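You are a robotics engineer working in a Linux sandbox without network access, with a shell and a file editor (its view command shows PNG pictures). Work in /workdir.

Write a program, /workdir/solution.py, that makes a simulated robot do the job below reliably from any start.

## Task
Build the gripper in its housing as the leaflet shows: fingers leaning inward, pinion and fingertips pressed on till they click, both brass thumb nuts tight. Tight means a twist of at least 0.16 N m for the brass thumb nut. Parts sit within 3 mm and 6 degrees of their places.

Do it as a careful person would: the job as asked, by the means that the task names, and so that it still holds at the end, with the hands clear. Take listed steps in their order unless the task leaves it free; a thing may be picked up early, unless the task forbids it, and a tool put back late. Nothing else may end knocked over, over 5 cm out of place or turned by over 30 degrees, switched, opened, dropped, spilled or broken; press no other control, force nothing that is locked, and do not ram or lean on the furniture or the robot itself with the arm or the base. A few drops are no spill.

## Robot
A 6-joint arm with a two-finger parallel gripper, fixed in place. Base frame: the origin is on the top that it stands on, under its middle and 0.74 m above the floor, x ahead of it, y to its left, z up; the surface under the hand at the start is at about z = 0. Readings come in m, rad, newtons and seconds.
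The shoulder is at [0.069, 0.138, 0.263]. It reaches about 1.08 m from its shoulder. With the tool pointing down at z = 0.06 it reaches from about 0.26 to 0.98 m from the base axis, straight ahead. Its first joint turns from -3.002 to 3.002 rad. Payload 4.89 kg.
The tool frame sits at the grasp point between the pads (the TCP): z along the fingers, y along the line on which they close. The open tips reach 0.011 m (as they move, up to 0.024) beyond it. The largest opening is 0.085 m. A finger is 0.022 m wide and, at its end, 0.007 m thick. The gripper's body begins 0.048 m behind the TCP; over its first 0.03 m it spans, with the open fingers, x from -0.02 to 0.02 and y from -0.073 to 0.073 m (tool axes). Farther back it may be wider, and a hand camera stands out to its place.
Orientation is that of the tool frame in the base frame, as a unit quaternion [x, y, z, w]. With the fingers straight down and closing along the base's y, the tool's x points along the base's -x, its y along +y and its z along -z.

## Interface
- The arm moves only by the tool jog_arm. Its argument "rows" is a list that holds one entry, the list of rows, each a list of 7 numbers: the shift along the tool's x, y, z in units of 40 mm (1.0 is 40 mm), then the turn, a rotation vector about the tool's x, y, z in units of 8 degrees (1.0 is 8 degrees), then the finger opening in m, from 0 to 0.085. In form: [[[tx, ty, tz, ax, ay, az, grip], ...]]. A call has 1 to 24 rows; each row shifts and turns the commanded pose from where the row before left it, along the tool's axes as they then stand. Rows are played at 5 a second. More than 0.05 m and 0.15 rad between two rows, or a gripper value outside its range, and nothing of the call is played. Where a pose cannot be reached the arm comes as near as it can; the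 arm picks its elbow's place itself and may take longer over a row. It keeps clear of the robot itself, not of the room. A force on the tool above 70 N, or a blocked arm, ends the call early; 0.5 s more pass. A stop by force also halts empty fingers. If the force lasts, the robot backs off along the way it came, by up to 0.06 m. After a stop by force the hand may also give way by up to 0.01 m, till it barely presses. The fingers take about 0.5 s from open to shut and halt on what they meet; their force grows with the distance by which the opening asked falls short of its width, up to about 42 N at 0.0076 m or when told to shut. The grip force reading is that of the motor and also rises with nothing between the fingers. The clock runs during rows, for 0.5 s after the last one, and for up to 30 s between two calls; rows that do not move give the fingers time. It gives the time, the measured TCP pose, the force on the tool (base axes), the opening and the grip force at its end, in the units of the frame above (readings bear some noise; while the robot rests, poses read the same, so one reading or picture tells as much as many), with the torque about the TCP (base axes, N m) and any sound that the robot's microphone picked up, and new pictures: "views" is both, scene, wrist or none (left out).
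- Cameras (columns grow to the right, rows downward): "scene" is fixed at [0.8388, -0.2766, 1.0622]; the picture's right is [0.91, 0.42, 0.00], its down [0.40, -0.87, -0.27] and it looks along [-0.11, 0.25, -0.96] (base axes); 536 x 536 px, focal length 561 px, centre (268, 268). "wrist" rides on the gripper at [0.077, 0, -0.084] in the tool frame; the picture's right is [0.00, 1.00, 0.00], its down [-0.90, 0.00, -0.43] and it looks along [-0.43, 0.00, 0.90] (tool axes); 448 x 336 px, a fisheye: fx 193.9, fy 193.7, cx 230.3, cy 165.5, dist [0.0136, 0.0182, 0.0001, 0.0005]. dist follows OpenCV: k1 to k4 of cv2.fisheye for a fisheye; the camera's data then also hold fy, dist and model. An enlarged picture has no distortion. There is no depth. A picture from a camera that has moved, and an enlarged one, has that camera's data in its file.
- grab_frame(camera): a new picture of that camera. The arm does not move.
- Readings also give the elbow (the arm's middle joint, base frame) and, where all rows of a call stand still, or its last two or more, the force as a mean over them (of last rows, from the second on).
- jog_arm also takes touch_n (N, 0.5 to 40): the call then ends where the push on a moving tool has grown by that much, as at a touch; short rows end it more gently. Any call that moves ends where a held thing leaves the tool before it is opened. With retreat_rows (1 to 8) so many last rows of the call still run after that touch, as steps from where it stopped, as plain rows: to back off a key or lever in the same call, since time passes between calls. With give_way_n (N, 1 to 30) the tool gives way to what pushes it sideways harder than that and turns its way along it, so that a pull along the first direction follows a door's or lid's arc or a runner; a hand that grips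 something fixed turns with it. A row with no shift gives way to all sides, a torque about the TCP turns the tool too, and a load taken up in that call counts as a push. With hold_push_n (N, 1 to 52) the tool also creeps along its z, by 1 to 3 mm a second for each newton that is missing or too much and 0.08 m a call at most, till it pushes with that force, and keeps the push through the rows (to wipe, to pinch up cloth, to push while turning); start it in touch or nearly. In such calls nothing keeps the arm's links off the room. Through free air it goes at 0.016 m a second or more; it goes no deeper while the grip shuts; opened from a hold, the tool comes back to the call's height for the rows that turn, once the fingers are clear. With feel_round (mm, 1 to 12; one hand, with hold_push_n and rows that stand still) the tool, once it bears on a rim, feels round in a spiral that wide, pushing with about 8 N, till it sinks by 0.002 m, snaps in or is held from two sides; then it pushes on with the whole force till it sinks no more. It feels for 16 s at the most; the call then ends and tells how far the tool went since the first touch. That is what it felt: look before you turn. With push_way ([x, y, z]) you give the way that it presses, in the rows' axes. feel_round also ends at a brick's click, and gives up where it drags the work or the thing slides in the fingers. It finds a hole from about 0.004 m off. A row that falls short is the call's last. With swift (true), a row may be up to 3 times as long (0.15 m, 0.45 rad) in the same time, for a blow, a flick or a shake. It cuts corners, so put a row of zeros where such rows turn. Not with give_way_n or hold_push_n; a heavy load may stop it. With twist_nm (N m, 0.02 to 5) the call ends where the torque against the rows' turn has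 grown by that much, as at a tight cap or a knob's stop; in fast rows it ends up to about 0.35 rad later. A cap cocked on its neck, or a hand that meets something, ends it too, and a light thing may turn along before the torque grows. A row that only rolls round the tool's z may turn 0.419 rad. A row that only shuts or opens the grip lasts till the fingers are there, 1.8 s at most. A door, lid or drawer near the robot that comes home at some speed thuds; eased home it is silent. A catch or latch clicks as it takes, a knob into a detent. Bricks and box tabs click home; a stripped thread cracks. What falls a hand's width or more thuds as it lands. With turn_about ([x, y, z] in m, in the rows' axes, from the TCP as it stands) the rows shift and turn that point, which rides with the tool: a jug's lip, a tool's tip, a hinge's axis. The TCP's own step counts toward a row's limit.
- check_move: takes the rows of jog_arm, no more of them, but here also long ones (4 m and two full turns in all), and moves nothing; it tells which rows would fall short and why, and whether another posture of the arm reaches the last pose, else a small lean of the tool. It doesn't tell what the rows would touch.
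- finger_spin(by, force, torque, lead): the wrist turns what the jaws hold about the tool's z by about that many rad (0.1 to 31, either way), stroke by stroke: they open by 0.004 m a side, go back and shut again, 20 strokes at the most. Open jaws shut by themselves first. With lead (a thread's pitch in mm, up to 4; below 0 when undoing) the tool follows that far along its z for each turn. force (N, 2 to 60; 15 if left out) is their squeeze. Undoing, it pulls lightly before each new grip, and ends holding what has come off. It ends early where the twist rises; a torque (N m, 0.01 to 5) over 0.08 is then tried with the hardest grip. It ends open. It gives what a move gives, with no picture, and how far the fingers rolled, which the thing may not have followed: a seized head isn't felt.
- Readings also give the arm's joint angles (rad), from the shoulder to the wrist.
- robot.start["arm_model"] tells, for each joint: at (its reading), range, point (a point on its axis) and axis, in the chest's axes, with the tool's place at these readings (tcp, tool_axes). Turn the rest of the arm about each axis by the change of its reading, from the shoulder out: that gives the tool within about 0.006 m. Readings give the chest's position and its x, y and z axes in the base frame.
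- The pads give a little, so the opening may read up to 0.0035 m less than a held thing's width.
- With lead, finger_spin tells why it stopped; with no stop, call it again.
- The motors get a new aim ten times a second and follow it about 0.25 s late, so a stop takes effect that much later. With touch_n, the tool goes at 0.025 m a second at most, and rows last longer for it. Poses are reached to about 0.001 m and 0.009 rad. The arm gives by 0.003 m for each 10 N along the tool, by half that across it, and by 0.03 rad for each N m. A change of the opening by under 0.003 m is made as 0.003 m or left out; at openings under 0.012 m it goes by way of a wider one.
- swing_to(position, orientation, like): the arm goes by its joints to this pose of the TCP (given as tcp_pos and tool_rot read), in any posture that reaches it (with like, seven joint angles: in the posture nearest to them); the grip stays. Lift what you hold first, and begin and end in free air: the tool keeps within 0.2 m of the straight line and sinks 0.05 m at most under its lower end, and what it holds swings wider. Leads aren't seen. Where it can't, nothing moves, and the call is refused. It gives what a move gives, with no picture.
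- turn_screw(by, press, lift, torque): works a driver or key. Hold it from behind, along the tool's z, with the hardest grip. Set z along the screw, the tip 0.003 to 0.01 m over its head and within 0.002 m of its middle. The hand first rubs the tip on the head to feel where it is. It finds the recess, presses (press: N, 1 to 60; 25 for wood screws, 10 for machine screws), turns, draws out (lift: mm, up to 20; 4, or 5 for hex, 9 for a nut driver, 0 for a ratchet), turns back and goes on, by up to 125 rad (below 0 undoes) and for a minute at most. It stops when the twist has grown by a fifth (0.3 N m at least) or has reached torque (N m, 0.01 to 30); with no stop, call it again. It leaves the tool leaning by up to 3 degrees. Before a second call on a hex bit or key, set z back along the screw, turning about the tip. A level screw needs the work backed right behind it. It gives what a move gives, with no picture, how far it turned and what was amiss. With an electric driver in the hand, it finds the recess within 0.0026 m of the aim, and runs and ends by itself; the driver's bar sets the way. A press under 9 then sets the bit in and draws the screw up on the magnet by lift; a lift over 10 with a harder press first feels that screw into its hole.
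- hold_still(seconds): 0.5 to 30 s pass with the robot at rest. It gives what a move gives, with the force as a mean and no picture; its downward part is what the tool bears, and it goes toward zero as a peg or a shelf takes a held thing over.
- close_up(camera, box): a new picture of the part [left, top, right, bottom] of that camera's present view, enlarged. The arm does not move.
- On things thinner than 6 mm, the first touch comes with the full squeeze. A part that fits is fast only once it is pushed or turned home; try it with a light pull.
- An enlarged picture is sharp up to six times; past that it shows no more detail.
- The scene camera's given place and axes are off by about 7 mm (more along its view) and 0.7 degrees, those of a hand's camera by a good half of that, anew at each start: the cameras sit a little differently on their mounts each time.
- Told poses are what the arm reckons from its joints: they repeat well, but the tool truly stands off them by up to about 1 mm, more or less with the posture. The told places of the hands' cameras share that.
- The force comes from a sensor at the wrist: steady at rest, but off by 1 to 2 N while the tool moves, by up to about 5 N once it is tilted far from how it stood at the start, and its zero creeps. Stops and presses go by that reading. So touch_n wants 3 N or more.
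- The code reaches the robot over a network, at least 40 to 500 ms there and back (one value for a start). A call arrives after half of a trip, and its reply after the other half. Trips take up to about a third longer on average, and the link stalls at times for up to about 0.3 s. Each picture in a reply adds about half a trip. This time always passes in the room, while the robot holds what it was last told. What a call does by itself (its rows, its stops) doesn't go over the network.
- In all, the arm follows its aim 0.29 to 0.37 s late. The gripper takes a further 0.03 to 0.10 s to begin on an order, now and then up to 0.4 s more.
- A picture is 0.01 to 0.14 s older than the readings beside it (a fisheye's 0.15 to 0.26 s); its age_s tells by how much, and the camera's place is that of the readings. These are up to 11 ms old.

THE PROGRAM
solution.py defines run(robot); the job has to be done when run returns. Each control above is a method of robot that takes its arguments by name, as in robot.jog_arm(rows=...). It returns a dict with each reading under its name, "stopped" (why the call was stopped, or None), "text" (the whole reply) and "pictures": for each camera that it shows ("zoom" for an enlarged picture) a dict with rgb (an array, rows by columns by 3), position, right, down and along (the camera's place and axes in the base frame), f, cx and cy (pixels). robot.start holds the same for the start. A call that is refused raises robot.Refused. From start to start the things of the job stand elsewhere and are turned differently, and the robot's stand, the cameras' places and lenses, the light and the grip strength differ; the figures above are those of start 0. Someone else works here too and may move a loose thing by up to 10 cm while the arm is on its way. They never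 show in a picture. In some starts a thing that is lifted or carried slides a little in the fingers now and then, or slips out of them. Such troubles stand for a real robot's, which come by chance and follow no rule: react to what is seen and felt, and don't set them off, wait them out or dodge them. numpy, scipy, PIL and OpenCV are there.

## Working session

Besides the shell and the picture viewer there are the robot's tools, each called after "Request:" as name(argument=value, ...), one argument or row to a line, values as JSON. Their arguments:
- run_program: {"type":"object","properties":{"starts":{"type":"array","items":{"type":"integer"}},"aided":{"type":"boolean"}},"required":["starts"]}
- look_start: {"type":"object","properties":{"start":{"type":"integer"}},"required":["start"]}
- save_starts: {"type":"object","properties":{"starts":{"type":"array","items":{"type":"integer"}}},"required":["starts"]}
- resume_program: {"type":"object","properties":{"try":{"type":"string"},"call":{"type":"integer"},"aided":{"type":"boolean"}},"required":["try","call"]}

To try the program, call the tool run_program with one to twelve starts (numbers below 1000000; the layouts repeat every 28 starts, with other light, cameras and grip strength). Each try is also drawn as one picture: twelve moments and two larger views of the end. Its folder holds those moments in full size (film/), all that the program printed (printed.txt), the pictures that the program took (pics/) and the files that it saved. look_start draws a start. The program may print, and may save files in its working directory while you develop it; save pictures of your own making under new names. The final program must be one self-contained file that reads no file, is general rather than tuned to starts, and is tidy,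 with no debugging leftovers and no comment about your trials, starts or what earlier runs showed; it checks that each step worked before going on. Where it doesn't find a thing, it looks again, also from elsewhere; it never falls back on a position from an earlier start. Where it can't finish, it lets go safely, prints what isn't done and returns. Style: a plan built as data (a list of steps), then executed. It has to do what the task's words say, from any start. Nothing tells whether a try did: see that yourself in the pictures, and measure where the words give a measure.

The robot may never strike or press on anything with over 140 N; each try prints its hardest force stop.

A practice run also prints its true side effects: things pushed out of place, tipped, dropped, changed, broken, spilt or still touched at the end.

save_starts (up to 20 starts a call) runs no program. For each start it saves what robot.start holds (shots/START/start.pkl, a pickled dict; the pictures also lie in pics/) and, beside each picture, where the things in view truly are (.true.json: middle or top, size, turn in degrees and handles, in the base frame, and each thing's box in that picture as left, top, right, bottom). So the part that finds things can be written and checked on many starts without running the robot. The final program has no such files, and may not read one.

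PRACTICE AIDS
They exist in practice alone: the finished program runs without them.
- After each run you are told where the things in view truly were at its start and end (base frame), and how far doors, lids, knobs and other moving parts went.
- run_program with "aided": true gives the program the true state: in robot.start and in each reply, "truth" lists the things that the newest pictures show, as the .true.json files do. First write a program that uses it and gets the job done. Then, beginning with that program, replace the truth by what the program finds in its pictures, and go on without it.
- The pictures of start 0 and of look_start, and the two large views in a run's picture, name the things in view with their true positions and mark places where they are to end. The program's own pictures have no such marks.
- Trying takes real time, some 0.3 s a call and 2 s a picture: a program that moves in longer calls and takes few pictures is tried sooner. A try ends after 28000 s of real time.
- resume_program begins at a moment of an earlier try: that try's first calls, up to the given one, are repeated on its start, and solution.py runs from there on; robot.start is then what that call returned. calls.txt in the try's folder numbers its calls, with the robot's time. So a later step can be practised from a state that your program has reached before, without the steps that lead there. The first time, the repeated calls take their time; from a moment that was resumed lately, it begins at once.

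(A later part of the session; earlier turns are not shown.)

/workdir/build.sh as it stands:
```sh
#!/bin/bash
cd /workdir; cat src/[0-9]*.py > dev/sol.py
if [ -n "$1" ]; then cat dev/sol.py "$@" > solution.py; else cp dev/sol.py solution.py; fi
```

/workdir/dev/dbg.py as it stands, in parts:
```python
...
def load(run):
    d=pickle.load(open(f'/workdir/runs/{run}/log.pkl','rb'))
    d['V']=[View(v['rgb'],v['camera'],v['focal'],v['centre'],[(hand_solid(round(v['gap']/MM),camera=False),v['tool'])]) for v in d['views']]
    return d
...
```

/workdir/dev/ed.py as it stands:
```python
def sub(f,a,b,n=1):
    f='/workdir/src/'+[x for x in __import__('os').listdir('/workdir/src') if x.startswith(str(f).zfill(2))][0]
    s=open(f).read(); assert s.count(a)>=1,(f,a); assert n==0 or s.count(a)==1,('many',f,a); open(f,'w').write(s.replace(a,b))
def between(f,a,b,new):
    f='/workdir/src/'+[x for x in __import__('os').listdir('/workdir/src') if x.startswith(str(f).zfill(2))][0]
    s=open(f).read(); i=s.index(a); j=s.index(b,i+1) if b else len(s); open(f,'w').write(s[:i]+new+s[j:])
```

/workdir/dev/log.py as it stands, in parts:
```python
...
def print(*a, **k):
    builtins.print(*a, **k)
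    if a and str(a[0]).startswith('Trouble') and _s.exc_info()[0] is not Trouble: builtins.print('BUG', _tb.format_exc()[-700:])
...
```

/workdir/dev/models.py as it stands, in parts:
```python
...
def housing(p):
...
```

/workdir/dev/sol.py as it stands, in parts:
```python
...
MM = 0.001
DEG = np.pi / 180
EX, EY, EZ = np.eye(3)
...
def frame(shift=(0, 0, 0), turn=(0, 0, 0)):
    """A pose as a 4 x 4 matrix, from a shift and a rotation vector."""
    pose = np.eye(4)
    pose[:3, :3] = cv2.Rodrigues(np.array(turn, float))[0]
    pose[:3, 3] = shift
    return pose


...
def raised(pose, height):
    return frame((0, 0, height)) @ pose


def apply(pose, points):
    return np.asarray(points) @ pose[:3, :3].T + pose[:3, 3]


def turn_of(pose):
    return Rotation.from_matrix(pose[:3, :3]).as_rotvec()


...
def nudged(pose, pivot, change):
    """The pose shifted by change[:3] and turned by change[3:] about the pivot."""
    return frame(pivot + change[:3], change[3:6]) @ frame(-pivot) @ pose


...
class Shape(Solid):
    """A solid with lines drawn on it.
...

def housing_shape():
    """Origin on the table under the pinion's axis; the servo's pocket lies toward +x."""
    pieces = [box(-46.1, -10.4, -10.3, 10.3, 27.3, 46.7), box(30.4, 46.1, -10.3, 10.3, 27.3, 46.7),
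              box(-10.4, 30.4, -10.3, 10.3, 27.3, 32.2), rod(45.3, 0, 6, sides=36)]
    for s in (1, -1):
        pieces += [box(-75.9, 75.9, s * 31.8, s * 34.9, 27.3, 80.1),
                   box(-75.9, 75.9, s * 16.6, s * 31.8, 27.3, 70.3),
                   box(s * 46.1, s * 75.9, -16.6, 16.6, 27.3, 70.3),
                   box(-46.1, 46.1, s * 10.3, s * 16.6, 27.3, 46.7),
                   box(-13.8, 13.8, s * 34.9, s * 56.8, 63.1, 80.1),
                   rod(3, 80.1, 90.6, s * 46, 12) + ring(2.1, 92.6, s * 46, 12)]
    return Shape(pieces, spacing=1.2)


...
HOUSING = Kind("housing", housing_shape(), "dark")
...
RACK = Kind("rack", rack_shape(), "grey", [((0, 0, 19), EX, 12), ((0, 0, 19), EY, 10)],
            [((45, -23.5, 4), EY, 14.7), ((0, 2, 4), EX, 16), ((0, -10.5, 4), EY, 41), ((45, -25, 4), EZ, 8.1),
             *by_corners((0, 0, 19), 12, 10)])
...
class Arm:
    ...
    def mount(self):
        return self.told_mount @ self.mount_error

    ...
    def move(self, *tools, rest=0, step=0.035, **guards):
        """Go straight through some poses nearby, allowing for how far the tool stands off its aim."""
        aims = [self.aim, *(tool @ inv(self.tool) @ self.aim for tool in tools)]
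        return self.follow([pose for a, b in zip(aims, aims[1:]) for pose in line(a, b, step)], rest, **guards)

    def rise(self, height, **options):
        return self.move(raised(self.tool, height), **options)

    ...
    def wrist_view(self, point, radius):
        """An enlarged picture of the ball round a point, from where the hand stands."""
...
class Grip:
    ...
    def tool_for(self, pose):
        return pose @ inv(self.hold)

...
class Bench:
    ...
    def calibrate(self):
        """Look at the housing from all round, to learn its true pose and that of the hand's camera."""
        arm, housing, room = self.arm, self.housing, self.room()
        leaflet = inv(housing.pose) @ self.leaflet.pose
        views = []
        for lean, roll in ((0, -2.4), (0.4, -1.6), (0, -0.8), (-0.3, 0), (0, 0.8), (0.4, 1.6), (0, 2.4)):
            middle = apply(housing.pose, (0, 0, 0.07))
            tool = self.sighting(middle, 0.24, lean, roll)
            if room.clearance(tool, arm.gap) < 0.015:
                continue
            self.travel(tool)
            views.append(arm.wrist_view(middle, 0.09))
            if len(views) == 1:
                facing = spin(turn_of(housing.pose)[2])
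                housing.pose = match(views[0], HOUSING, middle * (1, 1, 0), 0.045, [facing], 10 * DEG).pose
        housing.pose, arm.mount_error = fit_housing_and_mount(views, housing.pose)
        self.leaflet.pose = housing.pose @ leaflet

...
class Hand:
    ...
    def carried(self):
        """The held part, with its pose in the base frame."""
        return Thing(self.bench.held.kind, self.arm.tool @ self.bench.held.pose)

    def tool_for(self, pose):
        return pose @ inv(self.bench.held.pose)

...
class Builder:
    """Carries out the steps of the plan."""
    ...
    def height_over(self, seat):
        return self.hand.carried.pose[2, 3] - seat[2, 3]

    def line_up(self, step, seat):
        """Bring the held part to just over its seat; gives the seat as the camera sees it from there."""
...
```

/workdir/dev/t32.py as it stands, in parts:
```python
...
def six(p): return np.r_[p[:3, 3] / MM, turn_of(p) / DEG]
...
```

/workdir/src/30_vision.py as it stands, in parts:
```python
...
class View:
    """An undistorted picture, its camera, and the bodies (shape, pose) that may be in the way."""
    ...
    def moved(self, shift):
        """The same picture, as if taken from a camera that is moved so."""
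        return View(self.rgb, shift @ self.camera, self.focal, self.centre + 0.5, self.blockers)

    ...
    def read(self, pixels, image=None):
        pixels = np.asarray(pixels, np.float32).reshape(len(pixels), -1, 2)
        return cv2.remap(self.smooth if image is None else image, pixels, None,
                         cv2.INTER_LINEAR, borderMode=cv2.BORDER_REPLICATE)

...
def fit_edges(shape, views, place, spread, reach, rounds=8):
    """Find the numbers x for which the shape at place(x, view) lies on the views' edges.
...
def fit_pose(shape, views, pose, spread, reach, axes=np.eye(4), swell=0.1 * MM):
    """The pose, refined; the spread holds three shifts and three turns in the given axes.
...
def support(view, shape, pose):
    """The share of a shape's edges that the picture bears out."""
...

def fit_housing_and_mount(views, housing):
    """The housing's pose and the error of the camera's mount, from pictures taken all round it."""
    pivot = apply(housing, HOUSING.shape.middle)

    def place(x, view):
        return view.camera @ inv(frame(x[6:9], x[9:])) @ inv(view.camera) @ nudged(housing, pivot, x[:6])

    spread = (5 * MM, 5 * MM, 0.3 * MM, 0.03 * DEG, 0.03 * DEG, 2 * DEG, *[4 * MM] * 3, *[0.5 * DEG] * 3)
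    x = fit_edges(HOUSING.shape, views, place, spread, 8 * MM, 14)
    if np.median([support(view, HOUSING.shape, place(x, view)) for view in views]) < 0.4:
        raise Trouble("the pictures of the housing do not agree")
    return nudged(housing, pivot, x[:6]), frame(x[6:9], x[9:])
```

```bash
cd /workdir/dev && cat ed.py && cat > /tmp/e1.py <<'EOF'
from ed import *
sub(10,'''def housing_shape():''','''def pads_shape():
    """The robot's own two pads when wide open, in the tool frame; each has a dark layer on its inner side."""
    outline = [(7 + 4 * np.cos(a), 7 + 4 * np.sin(a)) for a in np.linspace(0, np.pi / 2, 5)] + [(11, -26.6)]
    pieces = [[(i * x, s * y, z) for x, z in outline for i in (1, -1) for y in (42.75, 49.25)] for s in (1, -1)]
    return Shape(pieces, [((11, y, -26.6), (11, y, 7), EX) for y in (44.05, -44.05)], spacing=0.5)


def housing_shape():''')
between(30,'def fit_housing_and_mount','    if np.median([support(view, HOUSING','''def fit_housing_and_mount(views, housing, mount_error, turn_spread):
    """The housing's pose and the error of the camera's mount, refined from pictures taken all round it."""
    pivot = apply(housing, HOUSING.shape.middle)

    def place(x, view):
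        return view.camera @ inv(view.camera @ mount_error @ frame(x[6:9], x[9:])) @ nudged(housing, pivot, x[:6])

    spread = (5 * MM, 5 * MM, 0.3 * MM, 0.03 * DEG, 0.03 * DEG, 2 * DEG, *[4 * MM] * 3, *[turn_spread] * 3)
    x = fit_edges(HOUSING.shape, views, place, spread, 8 * MM, 14)
''')
sub(30,'''    return nudged(housing, pivot, x[:6]), frame(x[6:9], x[9:])
''','''    return nudged(housing, pivot, x[:6]), mount_error @ frame(x[6:9], x[9:])


def fit_mount(views, mount):
    """The camera's pose in the tool frame, refined from pictures of the open pads."""
    pads = pads_shape()
    views = [View(view.rgb, mount, view.focal, view.centre + 0.5) for view in views]
    pose = fit_pose(pads, views, np.eye(4), (*[2 * MM] * 3, *[DEG] * 3), 2.5 * MM, swell=0)
    return inv(pose) @ mount if any(support(view, pads, pose) > 0.5 for view in views) else mount
''')
sub(70,'''        """Look at the housing from all round, to learn its true pose and that of the hand's camera."""''','''        """Look at the housing from all round and at the pads, to learn its true pose and that of the hand's camera."""''')
sub(70,'''        views = []
        for lean, roll in ((0, -2.4)''','''        views, pad_views = [], []
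        for lean, roll in ((0, -2.4)''')
sub(70,'''            views.append(arm.wrist_view(middle, 0.09))
            if len(views) == 1:''','''            views.append(arm.wrist_view(middle, 0.09))
            if len(views) % 3 == 1:
                pad_views.append(arm.wrist_view(tool[:3, 3], 0.065))
            if len(views) == 1:''')
sub(70,'''        housing.pose, arm.mount_error = fit_housing_and_mount(views, housing.pose)
''','''        housing.pose, error = fit_housing_and_mount(views, housing.pose, np.eye(4), 0.5 * DEG)
        error = inv(arm.told_mount) @ fit_mount(pad_views, arm.told_mount @ error)
        housing.pose, arm.mount_error = fit_housing_and_mount(views, housing.pose, error, 0)
''')
EOF
python -c "exec(open('/tmp/e1.py').read())"; cd ..; ./build.sh; cd dev; sed -n '/^def fit_housing_and_mount/,$p' ../src/30_vision.py
cat > t35.py <<'EOF'
from t32 import *
R=pickle.load(open('/tmp/cal.pkl','rb')); A=[]
for run,(H,E,H2,E2) in R.items():
    D=load(run); d=D if not run.startswith('043') else load('044_start75')
    if run.startswith('043'): _,_,H2,E2=R['044_start75']
    P=[(v,m) for v,m in zip(d['V'],d['views']) if m['step']=='pads'][:2]; mount=inv(P[-1][1]['tool'])@P[-1][1]['camera']
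    V=[v for v,m in zip(D['V'],D['views']) if m['tag'].startswith('calibrate')]
    e=inv(mount)@fit_mount([v for v,m in P],mount@D['E'])
    H3,E3=fit_housing_and_mount(V,D['H'],e,0)
    W=[v.moved(v.camera@E3@inv(v.camera)) for v in V]
    A.append(np.r_[six(mount@e@inv(mount@E3))[:3],six(mount@E2@inv(mount@E3)),(turn_of(H3)[2]/DEG+22.5)%45-22.5,(H3-H2)[:3,3]/MM,np.mean([support(v,HOUSING.shape,H3) for v in W])])
A=np.array(A); print(A); print(A.mean(0),'\n',A.std(0))
EOF
timeout 500 python t35.py
```

```text
def sub(f,a,b,n=1):
    f='/workdir/src/'+[x for x in __import__('os').listdir('/workdir/src') if x.startswith(str(f).zfill(2))][0]
    s=open(f).read(); assert s.count(a)>=1,(f,a); assert n==0 or s.count(a)==1,('many',f,a); open(f,'w').write(s.replace(a,b))
def between(f,a,b,new):
    f='/workdir/src/'+[x for x in __import__('os').listdir('/workdir/src') if x.startswith(str(f).zfill(2))][0]
    s=open(f).read(); i=s.index(a); j=s.index(b,i+1) if b else len(s); open(f,'w').write(s[:i]+new+s[j:])
def fit_housing_and_mount(views, housing, mount_error, turn_spread):
    """The housing's pose and the error of the camera's mount, refined from pictures taken all round it."""
    pivot = apply(housing, HOUSING.shape.middle)

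    def place(x, view):
        return view.camera @ inv(view.camera @ mount_error @ frame(x[6:9], x[9:])) @ nudged(housing, pivot, x[:6])

    spread = (5 * MM, 5 * MM, 0.3 * MM, 0.03 * DEG, 0.03 * DEG, 2 * DEG, *[4 * MM] * 3, *[turn_spread] * 3)
    x = fit_edges(HOUSING.shape, views, place, spread, 8 * MM, 14)
    if np.median([support(view, HOUSING.shape, place(x, view)) for view in views]) < 0.4:
        raise Trouble("the pictures of the housing do not agree")
    return nudged(housing, pivot, x[:6]), mount_error @ frame(x[6:9], x[9:])


def fit_mount(views, mount):
    """The camera's pose in the tool frame, refined from pictures of the open pads."""
    pads = pads_shape()
    views = [View(view.rgb, mount, view.focal, view.centre + 0.5) for view in views]
    pose = fit_pose(pads, views, np.eye(4), (*[2 * MM] * 3, *[DEG] * 3), 2.5 * MM, swell=0)
    return inv(pose) @ mount if any(support(view, pads, pose) > 0.5 for view in views) else mount


[[ 0.05  0.21 -0.86  0.38 -0.15 -0.68 -0.07 -0.   -0.15 -0.03  0.01 -0.06 -0.58  0.77]
 [-0.28  0.17 -0.38  0.05 -0.2  -0.21 -0.08  0.   -0.18 -0.05  0.04 -0.05 -0.03  0.79]
 [-0.2   0.26  0.08 -0.03  0.05  0.02  0.01 -0.02 -0.03 -0.06 -0.    0.02  0.09  0.76]
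 [ 0.14 -0.05 -0.06  0.17 -0.02 -0.09 -0.01 -0.05 -0.05  0.02  0.03  0.02  0.02  0.84]
 [ 0.35 -0.04  0.05  0.31  0.04 -0.03 -0.02 -0.1  -0.11 -0.08  0.02  0.    0.05  0.83]
 [ 0.    0.06 -0.12  0.12 -0.    0.   -0.   -0.05 -0.05 -0.03 -0.    0.03  0.1   0.84]
 [ 0.13 -0.09 -0.66 -0.01 -0.2  -0.13 -0.07  0.02  0.05  0.12  0.01 -0.03 -0.11  0.85]
 [ 0.06  0.11 -0.02  0.22  0.03 -0.02  0.02 -0.08  0.06  0.05 -0.02 -0.01  0.07  0.87]
 [ 0.21  0.04 -0.39  0.39 -0.24 -0.4  -0.12 -0.09 -0.28 -0.03  0.1   0.08 -0.2   0.85]
 [-0.07 -0.39  0.77  0.18 -0.07  0.16 -0.03 -0.08 -0.07 -0.02 -0.05  0.05  0.22  0.85]
 [ 0.04  0.24 -0.25  0.08 -0.06 -0.2   0.   -0.01 -0.02  0.05 -0.06  0.06 -0.1   0.79]
 [-0.03 -0.21 -0.11  0.27  0.04 -0.17  0.01 -0.07  0.   -0.1   0.07 -0.04 -0.02  0.83]
 [ 0.01 -0.14  0.24  0.36 -0.13 -0.08 -0.04 -0.11 -0.04  0.06  0.01  0.02  0.    0.84]]
[ 0.03  0.01 -0.13  0.19 -0.07 -0.14 -0.03 -0.05 -0.07 -0.01  0.01  0.01 -0.04  0.82] 
 [0.16 0.18 0.39 0.14 0.1  0.2  0.04 0.04 0.09 0.06 0.04 0.04 0.19 0.03]
```

```bash
cd /workdir && cat > dev/e21.py <<'EOF'

UPTO = 4
WIGGLE = [(0, 1), (0, 0), (0, -1.2), (1, -0.8), (2, -0.6), (0.7, -0.6), (-0.6, -0.6), (-2, -0.6), (-1.8, 0.8), (-0.6, 0.8), (0.6, 0.8), (1.8, 0.8),
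          (1.8, 2), (0.6, 2), (-0.6, 2), (-1.8, 2), (-1.8, 0), (-1.8, -2), (-0.6, -2), (0.6, -2), (1.8, -2)]
def wiggle(self, seen, N=3):
    arm, hand = self.arm, self.hand
    rim = self.height_over(seen); n = 0; tr = []
    for x, y in WIGGLE:
        n += 1
        off = inv(seen) @ hand.carried.pose
        shift = seen[:3, :3] @ (x * MM - off[0, 3], y * MM - off[1, 3], 0)
        arm.move(frame(shift) @ arm.tool, step=0.7 * MM, rest=1, hold_push_n=N)
        o = six(inv(seen) @ hand.carried.pose); f = np.array(arm.robot.last['force']) @ seen[:3, :3]
        tr.append('(%.1f %.1f %.1f F %.0f %.0f %.0f)' % (*o[:3], *f))
        if self.height_over(seen) < rim - 2 * MM: break
    return n, tr
_en = Builder.enter
def enter(self, step, seat):
    if step.kind is not RACK: return _en(self, step, seat)
    arm, hand = self.arm, self.hand
    offs = [(0, 0), (1.3, 0), (-1.3, 0), (0, -1.6), (0, 1.3), (1.2, -1.4), (-1.2, 1.2), (-1.2, -1.4), (1.2, 1.2)]
    for ox, oy in offs:
        seen = self.line_up(step, seat @ frame((ox * MM, oy * MM, 0))); true = seen @ frame((-ox * MM, -oy * MM, 0))
        arm.move(hand.tool_for(raised(seen, -4 * MM)), step=2 * MM, touch_n=4)
        print('T', (ox, oy), 'touch', six(inv(true) @ hand.carried.pose), arm.robot.last['force'], arm.robot.last['torque'])
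        if self.height_over(seen) > 4 * MM:
            n, tr = wiggle(self, seen); print('T  ', n, ' '.join(tr))
            arm.move(raised(arm.tool, -self.height_over(seen) - 4 * MM), step=2 * MM, touch_n=4)
            print('T   end', six(inv(true) @ hand.carried.pose), arm.robot.last['force'])
        arm.rise(0.016 - self.height_over(seen))
    return _en(self, step, seat)
Builder.enter = enter
EOF
./build.sh dev/log.py dev/e21.py
```

```text
(no output)
```

Request:
run_program(
  starts=[72],
)

```text
start 72: the program ran to its end; ended at 1090 s after 683 calls; force stops 0; side effects: none; picture: runs/046_start72/film.png
truly, at the start (base frame, m): servo middle [0.098, 0.594, 0.022], turned -9.0 degrees; toothed rack middle [0.18, 0.845, 0.016], turned 38.0 degrees; gripper finger middle [0.173, 0.686, 0.032], turned -20.0 degrees; toothed rack middle [0.09, 0.505, 0.016], turned -76.0 degrees; gripper finger middle [0.351, 0.697, 0.032], turned -132.0 degrees; cover plate middle [0.323, 0.821, 0.009], turned -53.0 degrees; pinion middle [0.111, 0.65, 0.005], turned 174.0 degrees; fingertip middle [0.222, 0.457, 0.008], turned 49.0 degrees; fingertip middle [0.239, 0.937, 0.008], turned 139.0 degrees; brass thumb nut middle [0.197, 0.398, 0.007], turned 136.0 degrees; brass thumb nut middle [0.324, 0.486, 0.007], turned -69.0 degrees; roller middle [0.19, 0.28, 0.008], turned -90.0 degrees; roller middle [0.235, 0.257, 0.008], turned -90.0 degrees; roller middle [0.19, 0.235, 0.008], turned -90.0 degrees; roller middle [0.235, 0.212, 0.008], turned -90.0 degrees; lobed disc middle [0.33, 0.2, 0.01], turned -78.0 degrees
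truly, at the end (base frame, m): servo middle [0.279, 0.631, 0.054], turned -90.0 degrees; toothed rack middle [0.269, 0.666, 0.086], turned -90.0 degrees; gripper finger middle [0.173, 0.686, 0.032], turned -20.0 degrees; toothed rack middle [0.29, 0.621, 0.086], turned 91.0 degrees; gripper finger middle [0.351, 0.697, 0.032], turned -132.0 degrees; cover plate middle [0.323, 0.821, 0.009], turned -53.0 degrees; pinion middle [0.279, 0.641, 0.076], turned 131.0 degrees; fingertip middle [0.222, 0.457, 0.008], turned 49.0 degrees; fingertip middle [0.239, 0.937, 0.008], turned 139.0 degrees; brass thumb nut middle [0.197, 0.398, 0.007], turned 136.0 degrees; brass thumb nut middle [0.324, 0.486, 0.007], turned -69.0 degrees; leaflet middle [0.555, 0.59, 0.133], turned -88.0 degrees; roller middle [0.19, 0.28, 0.008], turned -90.0 degrees; roller middle [0.235, 0.257, 0.008], turned -90.0 degrees; roller middle [0.19, 0.235, 0.008], turned -90.0 degrees
 F -0 8 1) (0.4 -0.2 10.2 F 2 10 0) (-2.6 -0.6 10.3 F 2 10 -0) (-2.7 -0.6 10.3 F -1 5 1) (-1.5 -0.5 10.5 F -3 5 2) (1.1 -0.4 10.2 F -2 2 3) (2.0 -0.5 10.2 F -2 -1 2) (2.1 1.1 9.6 F -2 -3 4) (1.1 2.1 9.4 F -1 -3 4) (-0.7 2.8 9.2 F -0 -2 4) (-1.9 2.2 9.2 F -0 0 3) (-2.5 0.2 9.1 F 1 0 2) (-2.2 -0.2 9.2 F -1 2 3) (-1.3 -0.3 9.4 F -3 7 2) (1.1 -0.5 10.4 F -5 9 2) (1.4 -1.0 11.1 F -3 11 2)
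T   end [ 0.43 -2.35 10.65  0.89  0.15  0.05] [-0.8, -0.5, 0.3]
   SLID [ 0.79 -0.02  0.62  0.    0.   -0.04] q 0.83 gap 12.0 pic 148
T (1.2, 1.2) touch [ 2.01  1.23  8.76 -0.26 -0.22 -0.22] [0.1, -0.9, 0.3] [0.15, 0.02, 0.06]
T   21 (-0.1 0.3 8.4 F 0 -1 4) (-0.1 0.3 8.4 F -0 -1 3) (-0.2 -0.9 8.5 F -1 -0 3) (0.7 -1.1 8.5 F -1 -0 2) (1.6 -1.1 8.5 F -1 -0 3) (1.9 -0.3 8.6 F -1 -1 3) (-0.3 -1.3 8.4 F -0 0 3) (-2.3 -0.1 8.5 F 1 -0 2) (-2.6 0.1 8.5 F 0 -1 3) (-1.0 1.3 8.8 F -2 -2 3) (0.6 1.1 8.8 F -2 -1 4) (1.7 0.9 9.0 F -2 -1 3) (2.1 1.4 8.7 F -1 -2 4) (0.7 2.3 8.8 F -0 -2 3) (-0.1 2.1 8.9 F 0 -1 2) (-2.0 2.7 8.7 F 0 -0 3) (-1.5 0.2 8.5 F -1 1 3) (-2.5 -1.8 8.3 F -0 1 2) (-0.4 -2.0 8.5 F -1 -0 1) (0.8 -2.3 8.5 F -2 2 3) (1.8 -2.2 8.4 F -2 0 3)
T   end [ 3.13 -1.03  8.15 -0.03 -0.56 -0.17] [0.0, -0.6, 0.9]
 done 4
```

```bash
cd /workdir && grep -v "^   #\|^loose" runs/046_start72/full.txt | cut -c1-420
```

```text
housing [278.94 639.65  -0.35  -0.03   0.01 -89.96] mount [ 0.8   1.66  2.68  0.05  0.14 -0.25]
   OFF it fell short 32.9 mm 3.5 deg 7 2 {} at [0.05 0.32 0.18] call 48
== servo call 48 t 93.7 cpu 25
   inspect servo q 0.71 -> 0.72 [ 98. 593.  22.] up 1.00 pic 25
   took w40 tilt 0 [ 0.22  0.24  0.01 -0.    0.    0.07] q 0.58 gap 39.9 pic 27
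   lined [-0.21  0.12 17.35 -0.2   0.01 -0.19] seen [-0.19  0.21 -0.24] pic 31
   entered [-0.79 -0.17  0.94  0.36  0.13 -0.22]
   measured [-0.34  0.43  0.87  0.35  0.12 -0.14] q 0.82 pic 35
The servo is in.
== pinion call 73 t 138.7 cpu 33
   inspect pinion q 0.72 -> 0.85 [110. 649.   4.] up 1.00 pic 37
   took w39 tilt 0 [-0.41  0.17 -0.41 -0.    0.    0.26] q 0.84 gap 39.3 pic 39
   lined [-0.28  0.23  9.43 -0.13  0.24  0.05] seen [-0.11  0.14 -0.38] pic 43
   entered [-0.89  0.48  1.68 -0.12  0.31  0.06]
   pressed True [ 0.21  0.02 -3.62]
   measured [-0.51 -0.12  1.54  0.05 -0.23 -0.03] q 0.88 pic 47
The pinion is in.
== first rack call 104 t 192.3 cpu 44
   inspect rack q 0.70 -> 0.73 [180. 844.  16.] up 1.00 pic 49
   SLID [-0.93  0.21  0.01 -0.   -0.    0.17] q 0.82 gap 12.0 pic 51
   took w12 tilt 0 [ 0.16  0.21 -0.06 -0.   -0.    0.17] q 0.82 gap 12.0 pic 51
   lined [ 0.36  0.1  12.74 -0.23 -0.26 -0.2 ] seen [-0.06  0.26 -0.22] pic 55
T (0, 0) touch [-0.96  0.19  0.07  0.17  0.23 -0.14] [0.5, 0.2, 0.8] [0.0, 0.04, 0.02]
   lined [-0.27  0.21 13.17 -0.17 -0.23  0.2 ] seen [-0.07  0.05  0.03] pic 62
T (1.3, 0) touch [ 1.1  -0.26  8.97 -0.28 -0.34  0.2 ] [0.5, -0.1, -0.2] [0.01, 0.05, 0.01]
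T   21 (-0.7 0.8 9.1 F 0 -1 4) (-0.3 1.0 9.2 F -0 -0 3) (0.9 -0.4 9.0 F -1 3 3) (1.0 -0.4 9.0 F -1 3 3) (1.9 -0.2 9.2 F -3 5 3) (1.8 -0.2 9.1 F 1 5 3) (-0.4 -0.5 9.0 F 3 6 3) (-1.5 -0.6 8.7 F 3 6 3) (-2.2 -0.4 8.7 F 2 3 3) (-1.8 -0.4 8.9 F -0 0 2) (0.3 0.8 9.4 F -1 -1 2) (1.6 0.6 9.1 F -1 -1 4) (2.3 1.3 9.0 F -0 -1 3) (0.8 2.8 9.3 F 1 -1 3) (0.0 2.5 9.0 F 1 0 3) (-1.3 1.8 8.7 F 2 -0 3) (-2.9 -0.0 8.5 F 1 -0 3) (-2.4 
T   end [ 3.63 -0.78  9.87  1.09  0.23  0.09] [1.1, 0.5, 0.3]
   lined [ 0.16 -0.25 12.71 -0.03 -0.01 -0.08] seen [-0.16  0.13 -0.2 ] pic 66
T (-1.3, 0) touch [-1.34 -0.78  9.48 -0.16 -0.34 -0.1 ] [0.1, -0.1, 0.2] [0.02, 0.03, 0.03]
   OFF None 3.1 mm 0.7 deg 4 1 {'hold_push_n': 3} at [0.28 0.7  0.12] call 188
T   21 (-0.7 0.2 9.1 F 0 -1 3) (-0.2 1.0 9.4 F -1 -2 3) (-0.2 -0.6 9.0 F -1 1 3) (0.7 -0.8 8.9 F -2 2 2) (2.5 -0.7 9.2 F -2 2 2) (2.3 -0.7 8.7 F 1 1 3) (-0.7 -0.8 8.7 F 2 1 2) (-2.8 -0.8 8.7 F 1 1 3) (-2.7 -0.3 8.9 F -0 -1 3) (-0.9 0.0 8.9 F -1 -1 3) (0.3 0.8 9.0 F -1 -2 3) (2.1 1.1 9.2 F -2 -1 3) (2.3 1.7 9.3 F -1 -2 3) (0.7 2.9 9.2 F 1 -2 3) (-0.3 2.8 9.3 F 0 -0 2) (-1.4 2.7 9.0 F 1 -0 3) (-2.2 0.0 8.8 F 1 0 3) (-2
T   end [ 0.01 -0.9  10.09  0.75 -0.11 -0.1 ] [0.6, 0.4, 0.4]
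   lined [-0.07 -0.01 12.74 -0.25 -0.24  0.04] seen [-0.07  0.06 -0.2 ] pic 71
T (0, -1.6) touch [-0.89 -1.38 10.7  -0.17 -0.12  0.05] [0.3, 0.3, 0.2] [-0.06, 0.06, 0.0]
   OFF None 6.7 mm 0.4 deg 3 1 {'hold_push_n': 3} at [0.28 0.69 0.11] call 217
T   14 (-0.5 0.3 10.7 F 1 -1 5) (0.3 0.7 10.8 F -1 0 3) (0.2 -1.3 10.7 F -0 1 3) (1.0 -1.5 10.7 F -1 -0 3) (1.7 -0.9 10.7 F -0 -1 3) (1.6 -0.5 10.7 F 1 -1 3) (-1.0 0.5 10.5 F 1 -1 3) (-1.6 -0.2 10.5 F 0 1 3) (-1.8 0.2 10.4 F 0 -1 3) (-1.1 0.8 10.6 F -1 -1 3) (0.7 0.8 10.5 F -1 -0 3) (2.0 0.8 10.5 F -1 -0 2) (2.0 1.7 9.0 F -0 -1 -1) (0.7 1.9 4.1 F -0 -1 0)
T   end [ 0.36  0.45  0.7   0.17  0.11 -0.06] [-0.4, 0.0, 0.9]
   lined [-0.22 -0.15 13.34 -0.3  -0.02 -0.05] seen [-0.14 -0.17 -0.16] pic 75
T (0, 1.3) touch [-0.38  0.98  9.09 -0.39 -0.35 -0.19] [-0.2, -0.1, 0.5] [-0.02, -0.04, 0.04]
T   5 (-0.2 1.0 8.8 F -1 -2 4) (-0.2 1.1 8.9 F -0 -1 3) (0.0 -0.9 8.6 F -1 1 3) (0.9 -1.2 8.8 F -2 2 3) (2.8 -1.3 7.0 F -0 0 -0)
T   end [ 2.27  0.48  0.48  0.07 -0.12 -0.19] [0.4, 0.5, 0.9]
   lined [ 0.16 -0.24 13.15 -0.32  0.07  0.2 ] seen [-0.06 -0.15 -0.18] pic 79
T (1.2, -1.4) touch [ 0.65 -1.48 10.33 -0.27  0.1   0.28] [0.6, 0.1, 0.5] [-0.01, 0.08, 0.03]
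   OFF None 4.1 mm 0.1 deg 3 1 {'hold_push_n': 3} at [0.28 0.69 0.11] call 257
T   14 (-0.3 0.9 10.0 F -1 -1 4) (-0.1 0.0 10.2 F -0 1 3) (0.5 -0.9 10.0 F 1 1 3) (0.9 -1.0 10.0 F -0 0 3) (1.8 -1.0 10.0 F -1 0 3) (1.8 -0.3 9.9 F -0 -0 3) (-1.1 -0.5 9.9 F 1 0 3) (-2.1 -0.6 9.8 F 1 0 3) (-2.0 0.8 9.9 F -0 -1 1) (-0.6 1.2 10.0 F -1 -0 3) (0.7 0.4 9.9 F -1 1 3) (1.8 0.7 9.8 F -1 -0 3) (1.8 1.2 9.8 F -0 -1 3) (1.1 2.5 6.2 F 0 0 0)
T   end [ 1.86  1.25  0.83 -0.38  0.1   0.28] [0.6, 0.3, 0.7]
   lined [ 0.21 -0.2  13.01  0.28 -0.34  0.15] seen [-0.   -0.05 -0.04] pic 83
T (-1.2, 1.2) touch [-1.89  0.55  8.9   0.09 -0.12  0.09] [0.2, 0.0, 0.8] [0.0, 0.05, 0.0]
T   21 (-0.5 0.4 8.6 F -1 -1 3) (-0.4 0.7 8.5 F -1 -1 3) (0.6 -0.7 8.5 F -0 0 3) (0.6 -0.8 8.4 F -0 -0 3) (1.8 -0.9 8.6 F -1 -0 2) (2.0 -0.4 8.7 F -0 -1 3) (-0.3 -0.4 8.5 F 1 -1 3) (-2.4 -0.6 8.6 F 1 -0 1) (-2.1 0.5 8.6 F -1 -2 3) (-1.2 0.9 8.8 F -1 -1 3) (0.4 0.7 8.9 F -1 -2 3) (1.6 0.4 8.9 F -1 -1 2) (2.3 1.7 8.8 F -1 -2 4) (1.5 2.9 8.7 F 0 -1 3) (0.2 2.5 8.7 F 0 -0 3) (-1.7 2.1 9.0 F 1 -0 3) (-2.7 0.4 8.6 F 1 -0 2
T   end [ 0.71 -0.06  8.81  0.55 -0.12  0.09] [0.6, 0.2, 0.6]
   lined [ 0.52 -0.1  13.26  0.04 -0.3  -0.14] seen [-0.17  0.1  -0.18] pic 90
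T (-1.2, -1.4) touch [-1.25 -1.54 10.32  0.05 -0.34 -0.18] [0.2, 0.2, 0.5] [-0.01, 0.05, 0.02]
T   12 (-0.3 0.7 10.0 F 1 -0 4) (-0.3 0.8 10.1 F 0 -0 3) (-0.4 -1.0 10.0 F 0 1 3) (1.7 -1.6 10.2 F -1 0 2) (2.3 -0.8 9.9 F -0 -0 3) (1.4 -0.5 10.0 F 0 -1 3) (-1.1 -0.9 9.7 F 1 0 3) (-2.0 -0.4 9.8 F 0 -0 1) (-2.4 0.1 9.8 F 1 -1 2) (-0.4 1.2 9.9 F -1 -0 3) (0.4 0.9 9.4 F -1 -0 2) (2.3 1.5 8.2 F -0 0 -0)
T   end [ 0.76  0.26  1.22  0.05 -0.34 -0.18] [0.3, 0.0, 0.7]
   lined [-0.21  0.27 13.08  0.02  0.19 -0.19] seen [ 0.03  0.16 -0.22] pic 94
T (1.2, 1.2) touch [ 0.49  0.95  9.04 -0.13 -0.   -0.34] [0.2, -0.2, 0.6] [0.01, 0.03, 0.02]
T   21 (-0.3 0.4 8.6 F -1 -1 4) (0.2 0.4 8.7 F 0 -1 2) (0.1 -0.9 8.6 F -0 -0 3) (0.2 -0.9 8.5 F 0 -0 3) (2.7 -0.8 8.5 F -1 -0 3) (0.8 -0.5 8.6 F 0 -1 3) (-0.2 -0.5 8.5 F 1 -1 4) (-2.1 -0.6 8.5 F 2 -2 4) (-1.7 0.3 8.7 F 1 -3 3) (-1.4 1.5 9.0 F -0 -1 1) (0.7 1.0 8.9 F -1 -1 2) (1.4 0.5 8.7 F -1 -1 2) (2.1 1.2 8.6 F -1 -2 2) (0.5 2.4 8.7 F -0 -1 3) (0.0 2.5 8.7 F 1 -0 3) (-1.7 1.7 8.4 F 1 -0 3) (-1.8 0.2 8.4 F 1 0 3) (-
T   end [ 3.53  0.31  8.74  0.45 -0.23 -0.23] [1.2, 0.1, 0.8]
   lined [ 0.41 -0.04 12.42 -0.18 -0.22  0.03] seen [-0.22  0.07 -0.12] pic 99
   entered [-0.42  0.49  1.43  0.1   0.22  0.  ]
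   measured [-0.95  0.15  0.25  0.09  0.18 -0.06] q 0.95 pic 103
The first rack is in.
== second rack call 368 t 596.2 cpu 94
   inspect rack q 0.80 -> 0.83 [ 90. 505.  16.] up 1.00 pic 105
   took w12 tilt 0 [ 0.08  0.   -0.12  0.   -0.   -0.  ] q 0.81 gap 12.0 pic 107
   lined [-0.04  0.38 12.84  0.13  0.25 -0.25] seen [ 0.36 -0.11 -0.04] pic 113
T (0, 0) touch [ 1.17 -0.27  9.46 -0.18 -0.15  0.03] [-0.2, -0.5, 0.3] [0.09, -0.02, 0.03]
   OFF None 3.3 mm 0.8 deg 4 1 {'hold_push_n': 3} at [0.28 0.59 0.12] call 409
T   21 (-0.2 0.7 9.1 F 0 -1 3) (-0.1 0.5 9.2 F -0 -0 3) (0.2 -0.3 9.1 F -1 2 3) (0.3 -0.2 9.2 F -1 3 4) (1.1 -0.5 9.7 F -2 5 3) (1.2 -0.5 9.7 F -2 4 3) (0.2 -0.3 9.4 F 0 6 4) (-1.0 -0.4 9.2 F 2 6 3) (-2.1 -0.4 9.2 F 1 3 3) (-1.5 -0.4 9.4 F -1 0 3) (0.4 1.0 9.6 F -1 -1 3) (1.8 0.6 9.4 F -1 -1 3) (1.9 1.0 9.7 F -1 -2 3) (1.0 2.5 9.7 F -1 -1 3) (-0.3 2.4 9.4 F 0 -0 3) (-1.4 1.9 9.7 F 1 -0 3) (-2.3 0.7 9.4 F 0 0 3) (-2.1
T   end [ 2.15 -2.3  11.27  0.85  0.2   0.26] [-0.8, 0.4, 0.8]
   SLID [ 1.52  0.17 -0.14 -0.    4.21 -0.02] q 0.84 gap 12.0 pic 114
   lined [ 0.25 -0.07 13.09 -0.24 -0.14  0.21] seen [ 0.01 -0.3  -0.27] pic 119
T (1.3, 0) touch [ 1.99 -0.11  9.93 -0.21 -0.16 -0.3 ] [0.4, -0.4, -0.1] [0.05, 0.1, 0.03]
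T   21 (0.5 1.1 9.4 F -0 -1 3) (-0.4 0.6 9.5 F 0 -1 3) (0.0 -0.9 9.3 F -1 1 3) (0.8 -0.5 9.3 F -2 2 3) (1.7 -0.8 9.7 F -2 2 3) (1.0 -0.8 9.5 F 0 1 2) (-0.1 -0.7 9.3 F 1 1 3) (-1.4 -0.7 9.0 F 1 2 3) (-2.5 0.1 9.4 F -0 -1 3) (-1.1 0.5 9.4 F -1 -1 3) (0.5 0.8 9.3 F -1 -0 3) (1.3 0.7 9.4 F -1 -0 3) (1.8 1.9 9.6 F -1 -2 3) (1.6 2.3 9.6 F -0 -1 3) (-0.9 2.2 9.4 F 0 -0 3) (-1.9 1.8 9.6 F 0 -0 3) (-1.8 0.8 9.4 F -0 0 3) (-1.
T   end [ 3.47 -1.84 10.81  0.82  0.19 -0.2 ] [-0.6, -0.1, 0.4]
   SLID [ 1.26  0.11 -0.62 -0.    3.79 -0.05] q 0.89 gap 12.0 pic 120
   lined [ 0.1   0.14 13.58  0.03  0.04 -0.16] seen [ 0.26 -0.29 -0.42] pic 123
T (-1.3, 0) touch [-0.72 -0.06  9.67 -0.07 -0.04 -0.28] [-0.2, -0.7, 0.7] [0.12, -0.02, 0.01]
   OFF None 3.2 mm 0.7 deg 4 1 {'hold_push_n': 3} at [0.28 0.58 0.12] call 475
T   21 (-0.3 0.7 9.5 F 0 -0 2) (-0.3 0.6 9.4 F -1 -0 3) (-0.2 -0.4 9.4 F -1 2 3) (0.6 -0.6 9.6 F -4 4 4) (2.1 -0.3 9.7 F -2 2 2) (1.8 -0.3 9.4 F 0 3 3) (-0.1 -0.7 9.1 F 2 6 3) (-2.3 -0.5 9.2 F 2 6 1) (-2.5 -0.4 9.1 F 1 3 2) (-1.1 -0.2 9.4 F -1 -0 3) (1.0 0.5 9.3 F -1 -1 3) (2.0 0.4 9.3 F -1 -1 3) (1.4 1.7 9.2 F -2 -2 4) (1.1 2.1 9.1 F -1 -1 4) (-0.4 2.8 9.1 F 0 -1 3) (-1.6 2.0 9.1 F 0 -1 2) (-2.7 0.2 9.2 F 1 0 2) (-2
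T   end [ 0.81 -1.45 10.64  0.73  0.09 -0.18] [-1.1, -0.2, 0.4]
   SLID [ 0.65 -0.01  0.51  0.    0.   -0.03] q 0.77 gap 12.0 pic 124
   lined [-0.23  0.21 12.38 -0.24  0.01 -0.02] seen [ 0.31 -0.25 -0.13] pic 128
T (0, -1.6) touch [ 0.17 -1.35 10.56 -0.32 -0.02  0.01] [0.0, 0.2, 0.3] [0.02, 0.0, 0.03]
   OFF None 3.2 mm 0.7 deg 4 1 {'hold_push_n': 3} at [0.28 0.59 0.12] call 501
   OFF None 3.3 mm 1.0 deg 3 1 {'hold_push_n': 3} at [0.28 0.59 0.12] call 509
T   21 (0.3 0.0 10.6 F -1 0 5) (0.3 0.7 10.6 F -0 -1 3) (0.0 0.9 9.5 F 1 3 3) (0.1 0.7 9.7 F -2 8 2) (0.8 0.3 10.2 F -3 10 2) (0.9 -0.5 10.8 F -2 11 3) (0.8 -0.9 11.1 F 1 9 1) (-2.1 -0.7 11.0 F 1 9 1) (-2.0 -0.5 10.8 F 0 3 0) (-1.1 -0.6 10.7 F -2 2 1) (1.1 -0.6 10.4 F -2 -0 2) (1.6 0.3 10.1 F -2 -2 2) (1.9 2.0 10.2 F -1 -3 3) (1.0 2.1 10.2 F 0 -2 3) (-0.7 2.3 10.0 F 0 -2 3) (-1.3 2.3 9.8 F 0 -1 3) (-2.2 0.8 9.4 F 1 -
T   end [ 1.64 -3.23 11.63  0.95  0.33  0.1 ] [-0.9, 0.3, 0.5]
   SLID [ 1.9   0.06 -0.55 -0.02  7.19 -0.11] q 0.90 gap 12.0 pic 129
   lined [ 0.16  0.26 12.89 -0.03 -0.23 -0.22] seen [-0.26 -0.34 -0.55] pic 132
T (0, 1.3) touch [ 1.05  1.74  9.21 -0.02 -0.29 -0.2 ] [-0.2, -0.4, 0.6] [0.09, -0.07, 0.03]
T   21 (0.2 0.4 9.1 F -1 -1 3) (0.3 0.3 9.1 F -1 -0 3) (-0.2 -1.1 8.7 F -1 0 4) (0.3 -1.2 8.8 F -2 0 4) (2.3 -0.7 9.0 F -2 -1 3) (1.4 -0.1 9.1 F -1 -1 3) (-0.8 -0.7 8.8 F 0 -0 2) (-1.4 -0.9 8.7 F 1 0 2) (-2.4 0.0 8.6 F 0 -0 3) (-1.1 1.1 8.9 F -2 -1 3) (0.3 0.7 8.9 F -3 -1 5) (1.3 0.7 9.1 F -2 -1 3) (2.2 1.7 9.0 F -3 -2 4) (1.4 2.9 9.2 F -0 -1 3) (0.0 2.5 9.1 F 0 -0 3) (-1.9 1.7 8.8 F 1 -0 2) (-2.7 -0.4 8.9 F -0 1 3) 
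T   end [ 1.92 -0.43  8.32 -0.14 -0.36  0.16] [-0.5, -0.7, 0.7]
   SLID [-0.44  0.14 -0.66 -0.   -0.01  0.19] q 0.72 gap 12.0 pic 133
   lined [ 0.33 -0.23 13.24 -0.11 -0.36 -0.19] seen [ 0.19 -0.08 -0.45] pic 138
T (1.2, -1.4) touch [ 2.04 -1.57  9.33  0.08 -0.24 -0.31] [-0.2, -0.4, 0.1] [0.06, -0.02, 0.03]
   OFF None 3.6 mm 0.6 deg 4 1 {'hold_push_n': 3} at [0.28 0.59 0.11] call 560
T   3 (0.1 0.5 9.1 F -1 -0 4) (-1.2 0.7 7.9 F -0 1 -0) (-0.3 0.2 6.2 F -3 8 1)
T   end [ 1.99 -0.61  1.19  0.66 -0.43 -0.05] [-3.5, -1.4, 0.0]
   lined [-0.39  0.24 12.79  0.12  0.04 -0.08] seen [ 0.28 -0.08 -0.34] pic 143
T (-1.2, 1.2) touch [-1.02  1.07  8.65 -0.6  -0.28  0.27] [-0.8, -1.0, 0.4] [0.15, -0.08, 0.05]
T   21 (0.2 0.3 8.3 F -2 -1 4) (0.3 0.2 8.3 F -1 -0 3) (-0.1 -0.9 8.4 F -0 0 2) (0.2 -1.1 8.4 F -2 -0 3) (2.1 -0.3 8.4 F -2 -2 3) (1.3 -0.3 8.5 F -0 -0 3) (-0.6 -0.7 8.3 F -0 0 2) (-1.3 -0.7 8.3 F 1 1 2) (-2.7 0.6 8.2 F 1 -0 3) (-1.2 0.8 8.4 F -1 -0 3) (0.3 0.7 8.5 F -3 -1 4) (2.0 0.7 8.5 F -3 -1 4) (1.8 2.4 8.6 F -1 -1 4) (0.9 2.7 8.6 F -0 -1 3) (-0.1 1.9 8.4 F -0 -0 2) (-1.9 1.3 8.2 F -1 0 4) (-2.1 0.5 8.3 F 1 0 3)
T   end [ 1.7  -0.59  7.54 -0.38 -0.65  0.09] [-0.1, -0.8, 0.9]
   SLID [-0.45  0.17 -0.73 -0.   -0.    0.04] q 0.62 gap 12.0 pic 144
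   lined [ 0.1  -0.02 13.33  0.12 -0.08  0.13] seen [ 0.1   0.11 -0.46] pic 147
T (-1.2, -1.4) touch [-0.63 -1.88  9.51  0.19 -0.06  0.19] [-0.2, -0.4, 0.2] [0.11, -0.04, 0.04]
   OFF None 3.3 mm 0.5 deg 4 1 {'hold_push_n': 3} at [0.28 0.58 0.12] call 614
   OFF None 3.1 mm 1.0 deg 4 1 {'hold_push_n': 3} at [0.27 0.59 0.11] call 617
   OFF None 3.1 mm 0.6 deg 4 1 {'hold_push_n': 3} at [0.28 0.58 0.11] call 622
T   21 (-0.4 0.6 9.0 F -1 -2 4) (-0.3 0.4 8.8 F -2 -1 4) (-0.1 0.2 9.0 F -2 3 3) (0.7 0.4 9.3 F -3 6 3) (1.7 0.4 9.3 F -4 7 2) (1.8 0.4 9.4 F -0 8 1) (0.4 -0.2 10.2 F 2 10 0) (-2.6 -0.6 10.3 F 2 10 -0) (-2.7 -0.6 10.3 F -1 5 1) (-1.5 -0.5 10.5 F -3 5 2) (1.1 -0.4 10.2 F -2 2 3) (2.0 -0.5 10.2 F -2 -1 2) (2.1 1.1 9.6 F -2 -3 4) (1.1 2.1 9.4 F -1 -3 4) (-0.7 2.8 9.2 F -0 -2 4) (-1.9 2.2 9.2 F -0 0 3) (-2.5 0.2 9.1 F 1 
T   end [ 0.43 -2.35 10.65  0.89  0.15  0.05] [-0.8, -0.5, 0.3]
   SLID [ 0.79 -0.02  0.62  0.    0.   -0.04] q 0.83 gap 12.0 pic 148
   lined [ 0.08  0.05 13.46  0.39  0.18  0.28] seen [-0.05 -0.33 -0.34] pic 152
T (1.2, 1.2) touch [ 2.01  1.23  8.76 -0.26 -0.22 -0.22] [0.1, -0.9, 0.3] [0.15, 0.02, 0.06]
T   21 (-0.1 0.3 8.4 F 0 -1 4) (-0.1 0.3 8.4 F -0 -1 3) (-0.2 -0.9 8.5 F -1 -0 3) (0.7 -1.1 8.5 F -1 -0 2) (1.6 -1.1 8.5 F -1 -0 3) (1.9 -0.3 8.6 F -1 -1 3) (-0.3 -1.3 8.4 F -0 0 3) (-2.3 -0.1 8.5 F 1 -0 2) (-2.6 0.1 8.5 F 0 -1 3) (-1.0 1.3 8.8 F -2 -2 3) (0.6 1.1 8.8 F -2 -1 4) (1.7 0.9 9.0 F -2 -1 3) (2.1 1.4 8.7 F -1 -2 4) (0.7 2.3 8.8 F -0 -2 3) (-0.1 2.1 8.9 F 0 -1 2) (-2.0 2.7 8.7 F 0 -0 3) (-1.5 0.2 8.5 F -1 1
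T   end [ 3.13 -1.03  8.15 -0.03 -0.56 -0.17] [0.0, -0.6, 0.9]
   lined [-0.39  0.03 12.98 -0.08 -0.06  0.16] seen [-0.13 -0.48 -0.33] pic 158
   entered [ 2.28 -1.02  0.61  0.53 -4.28 -0.15]
   measured [ 0.4  -0.46  0.16  0.03 -0.15  0.84] q 0.82 pic 162
The second rack is in.
The cover plate is in.
The first thumb nut is in.
The second thumb nut is in.
The first finger is in.
The second finger is in.
The first fingertip is in.
The second fingertip is in.
```

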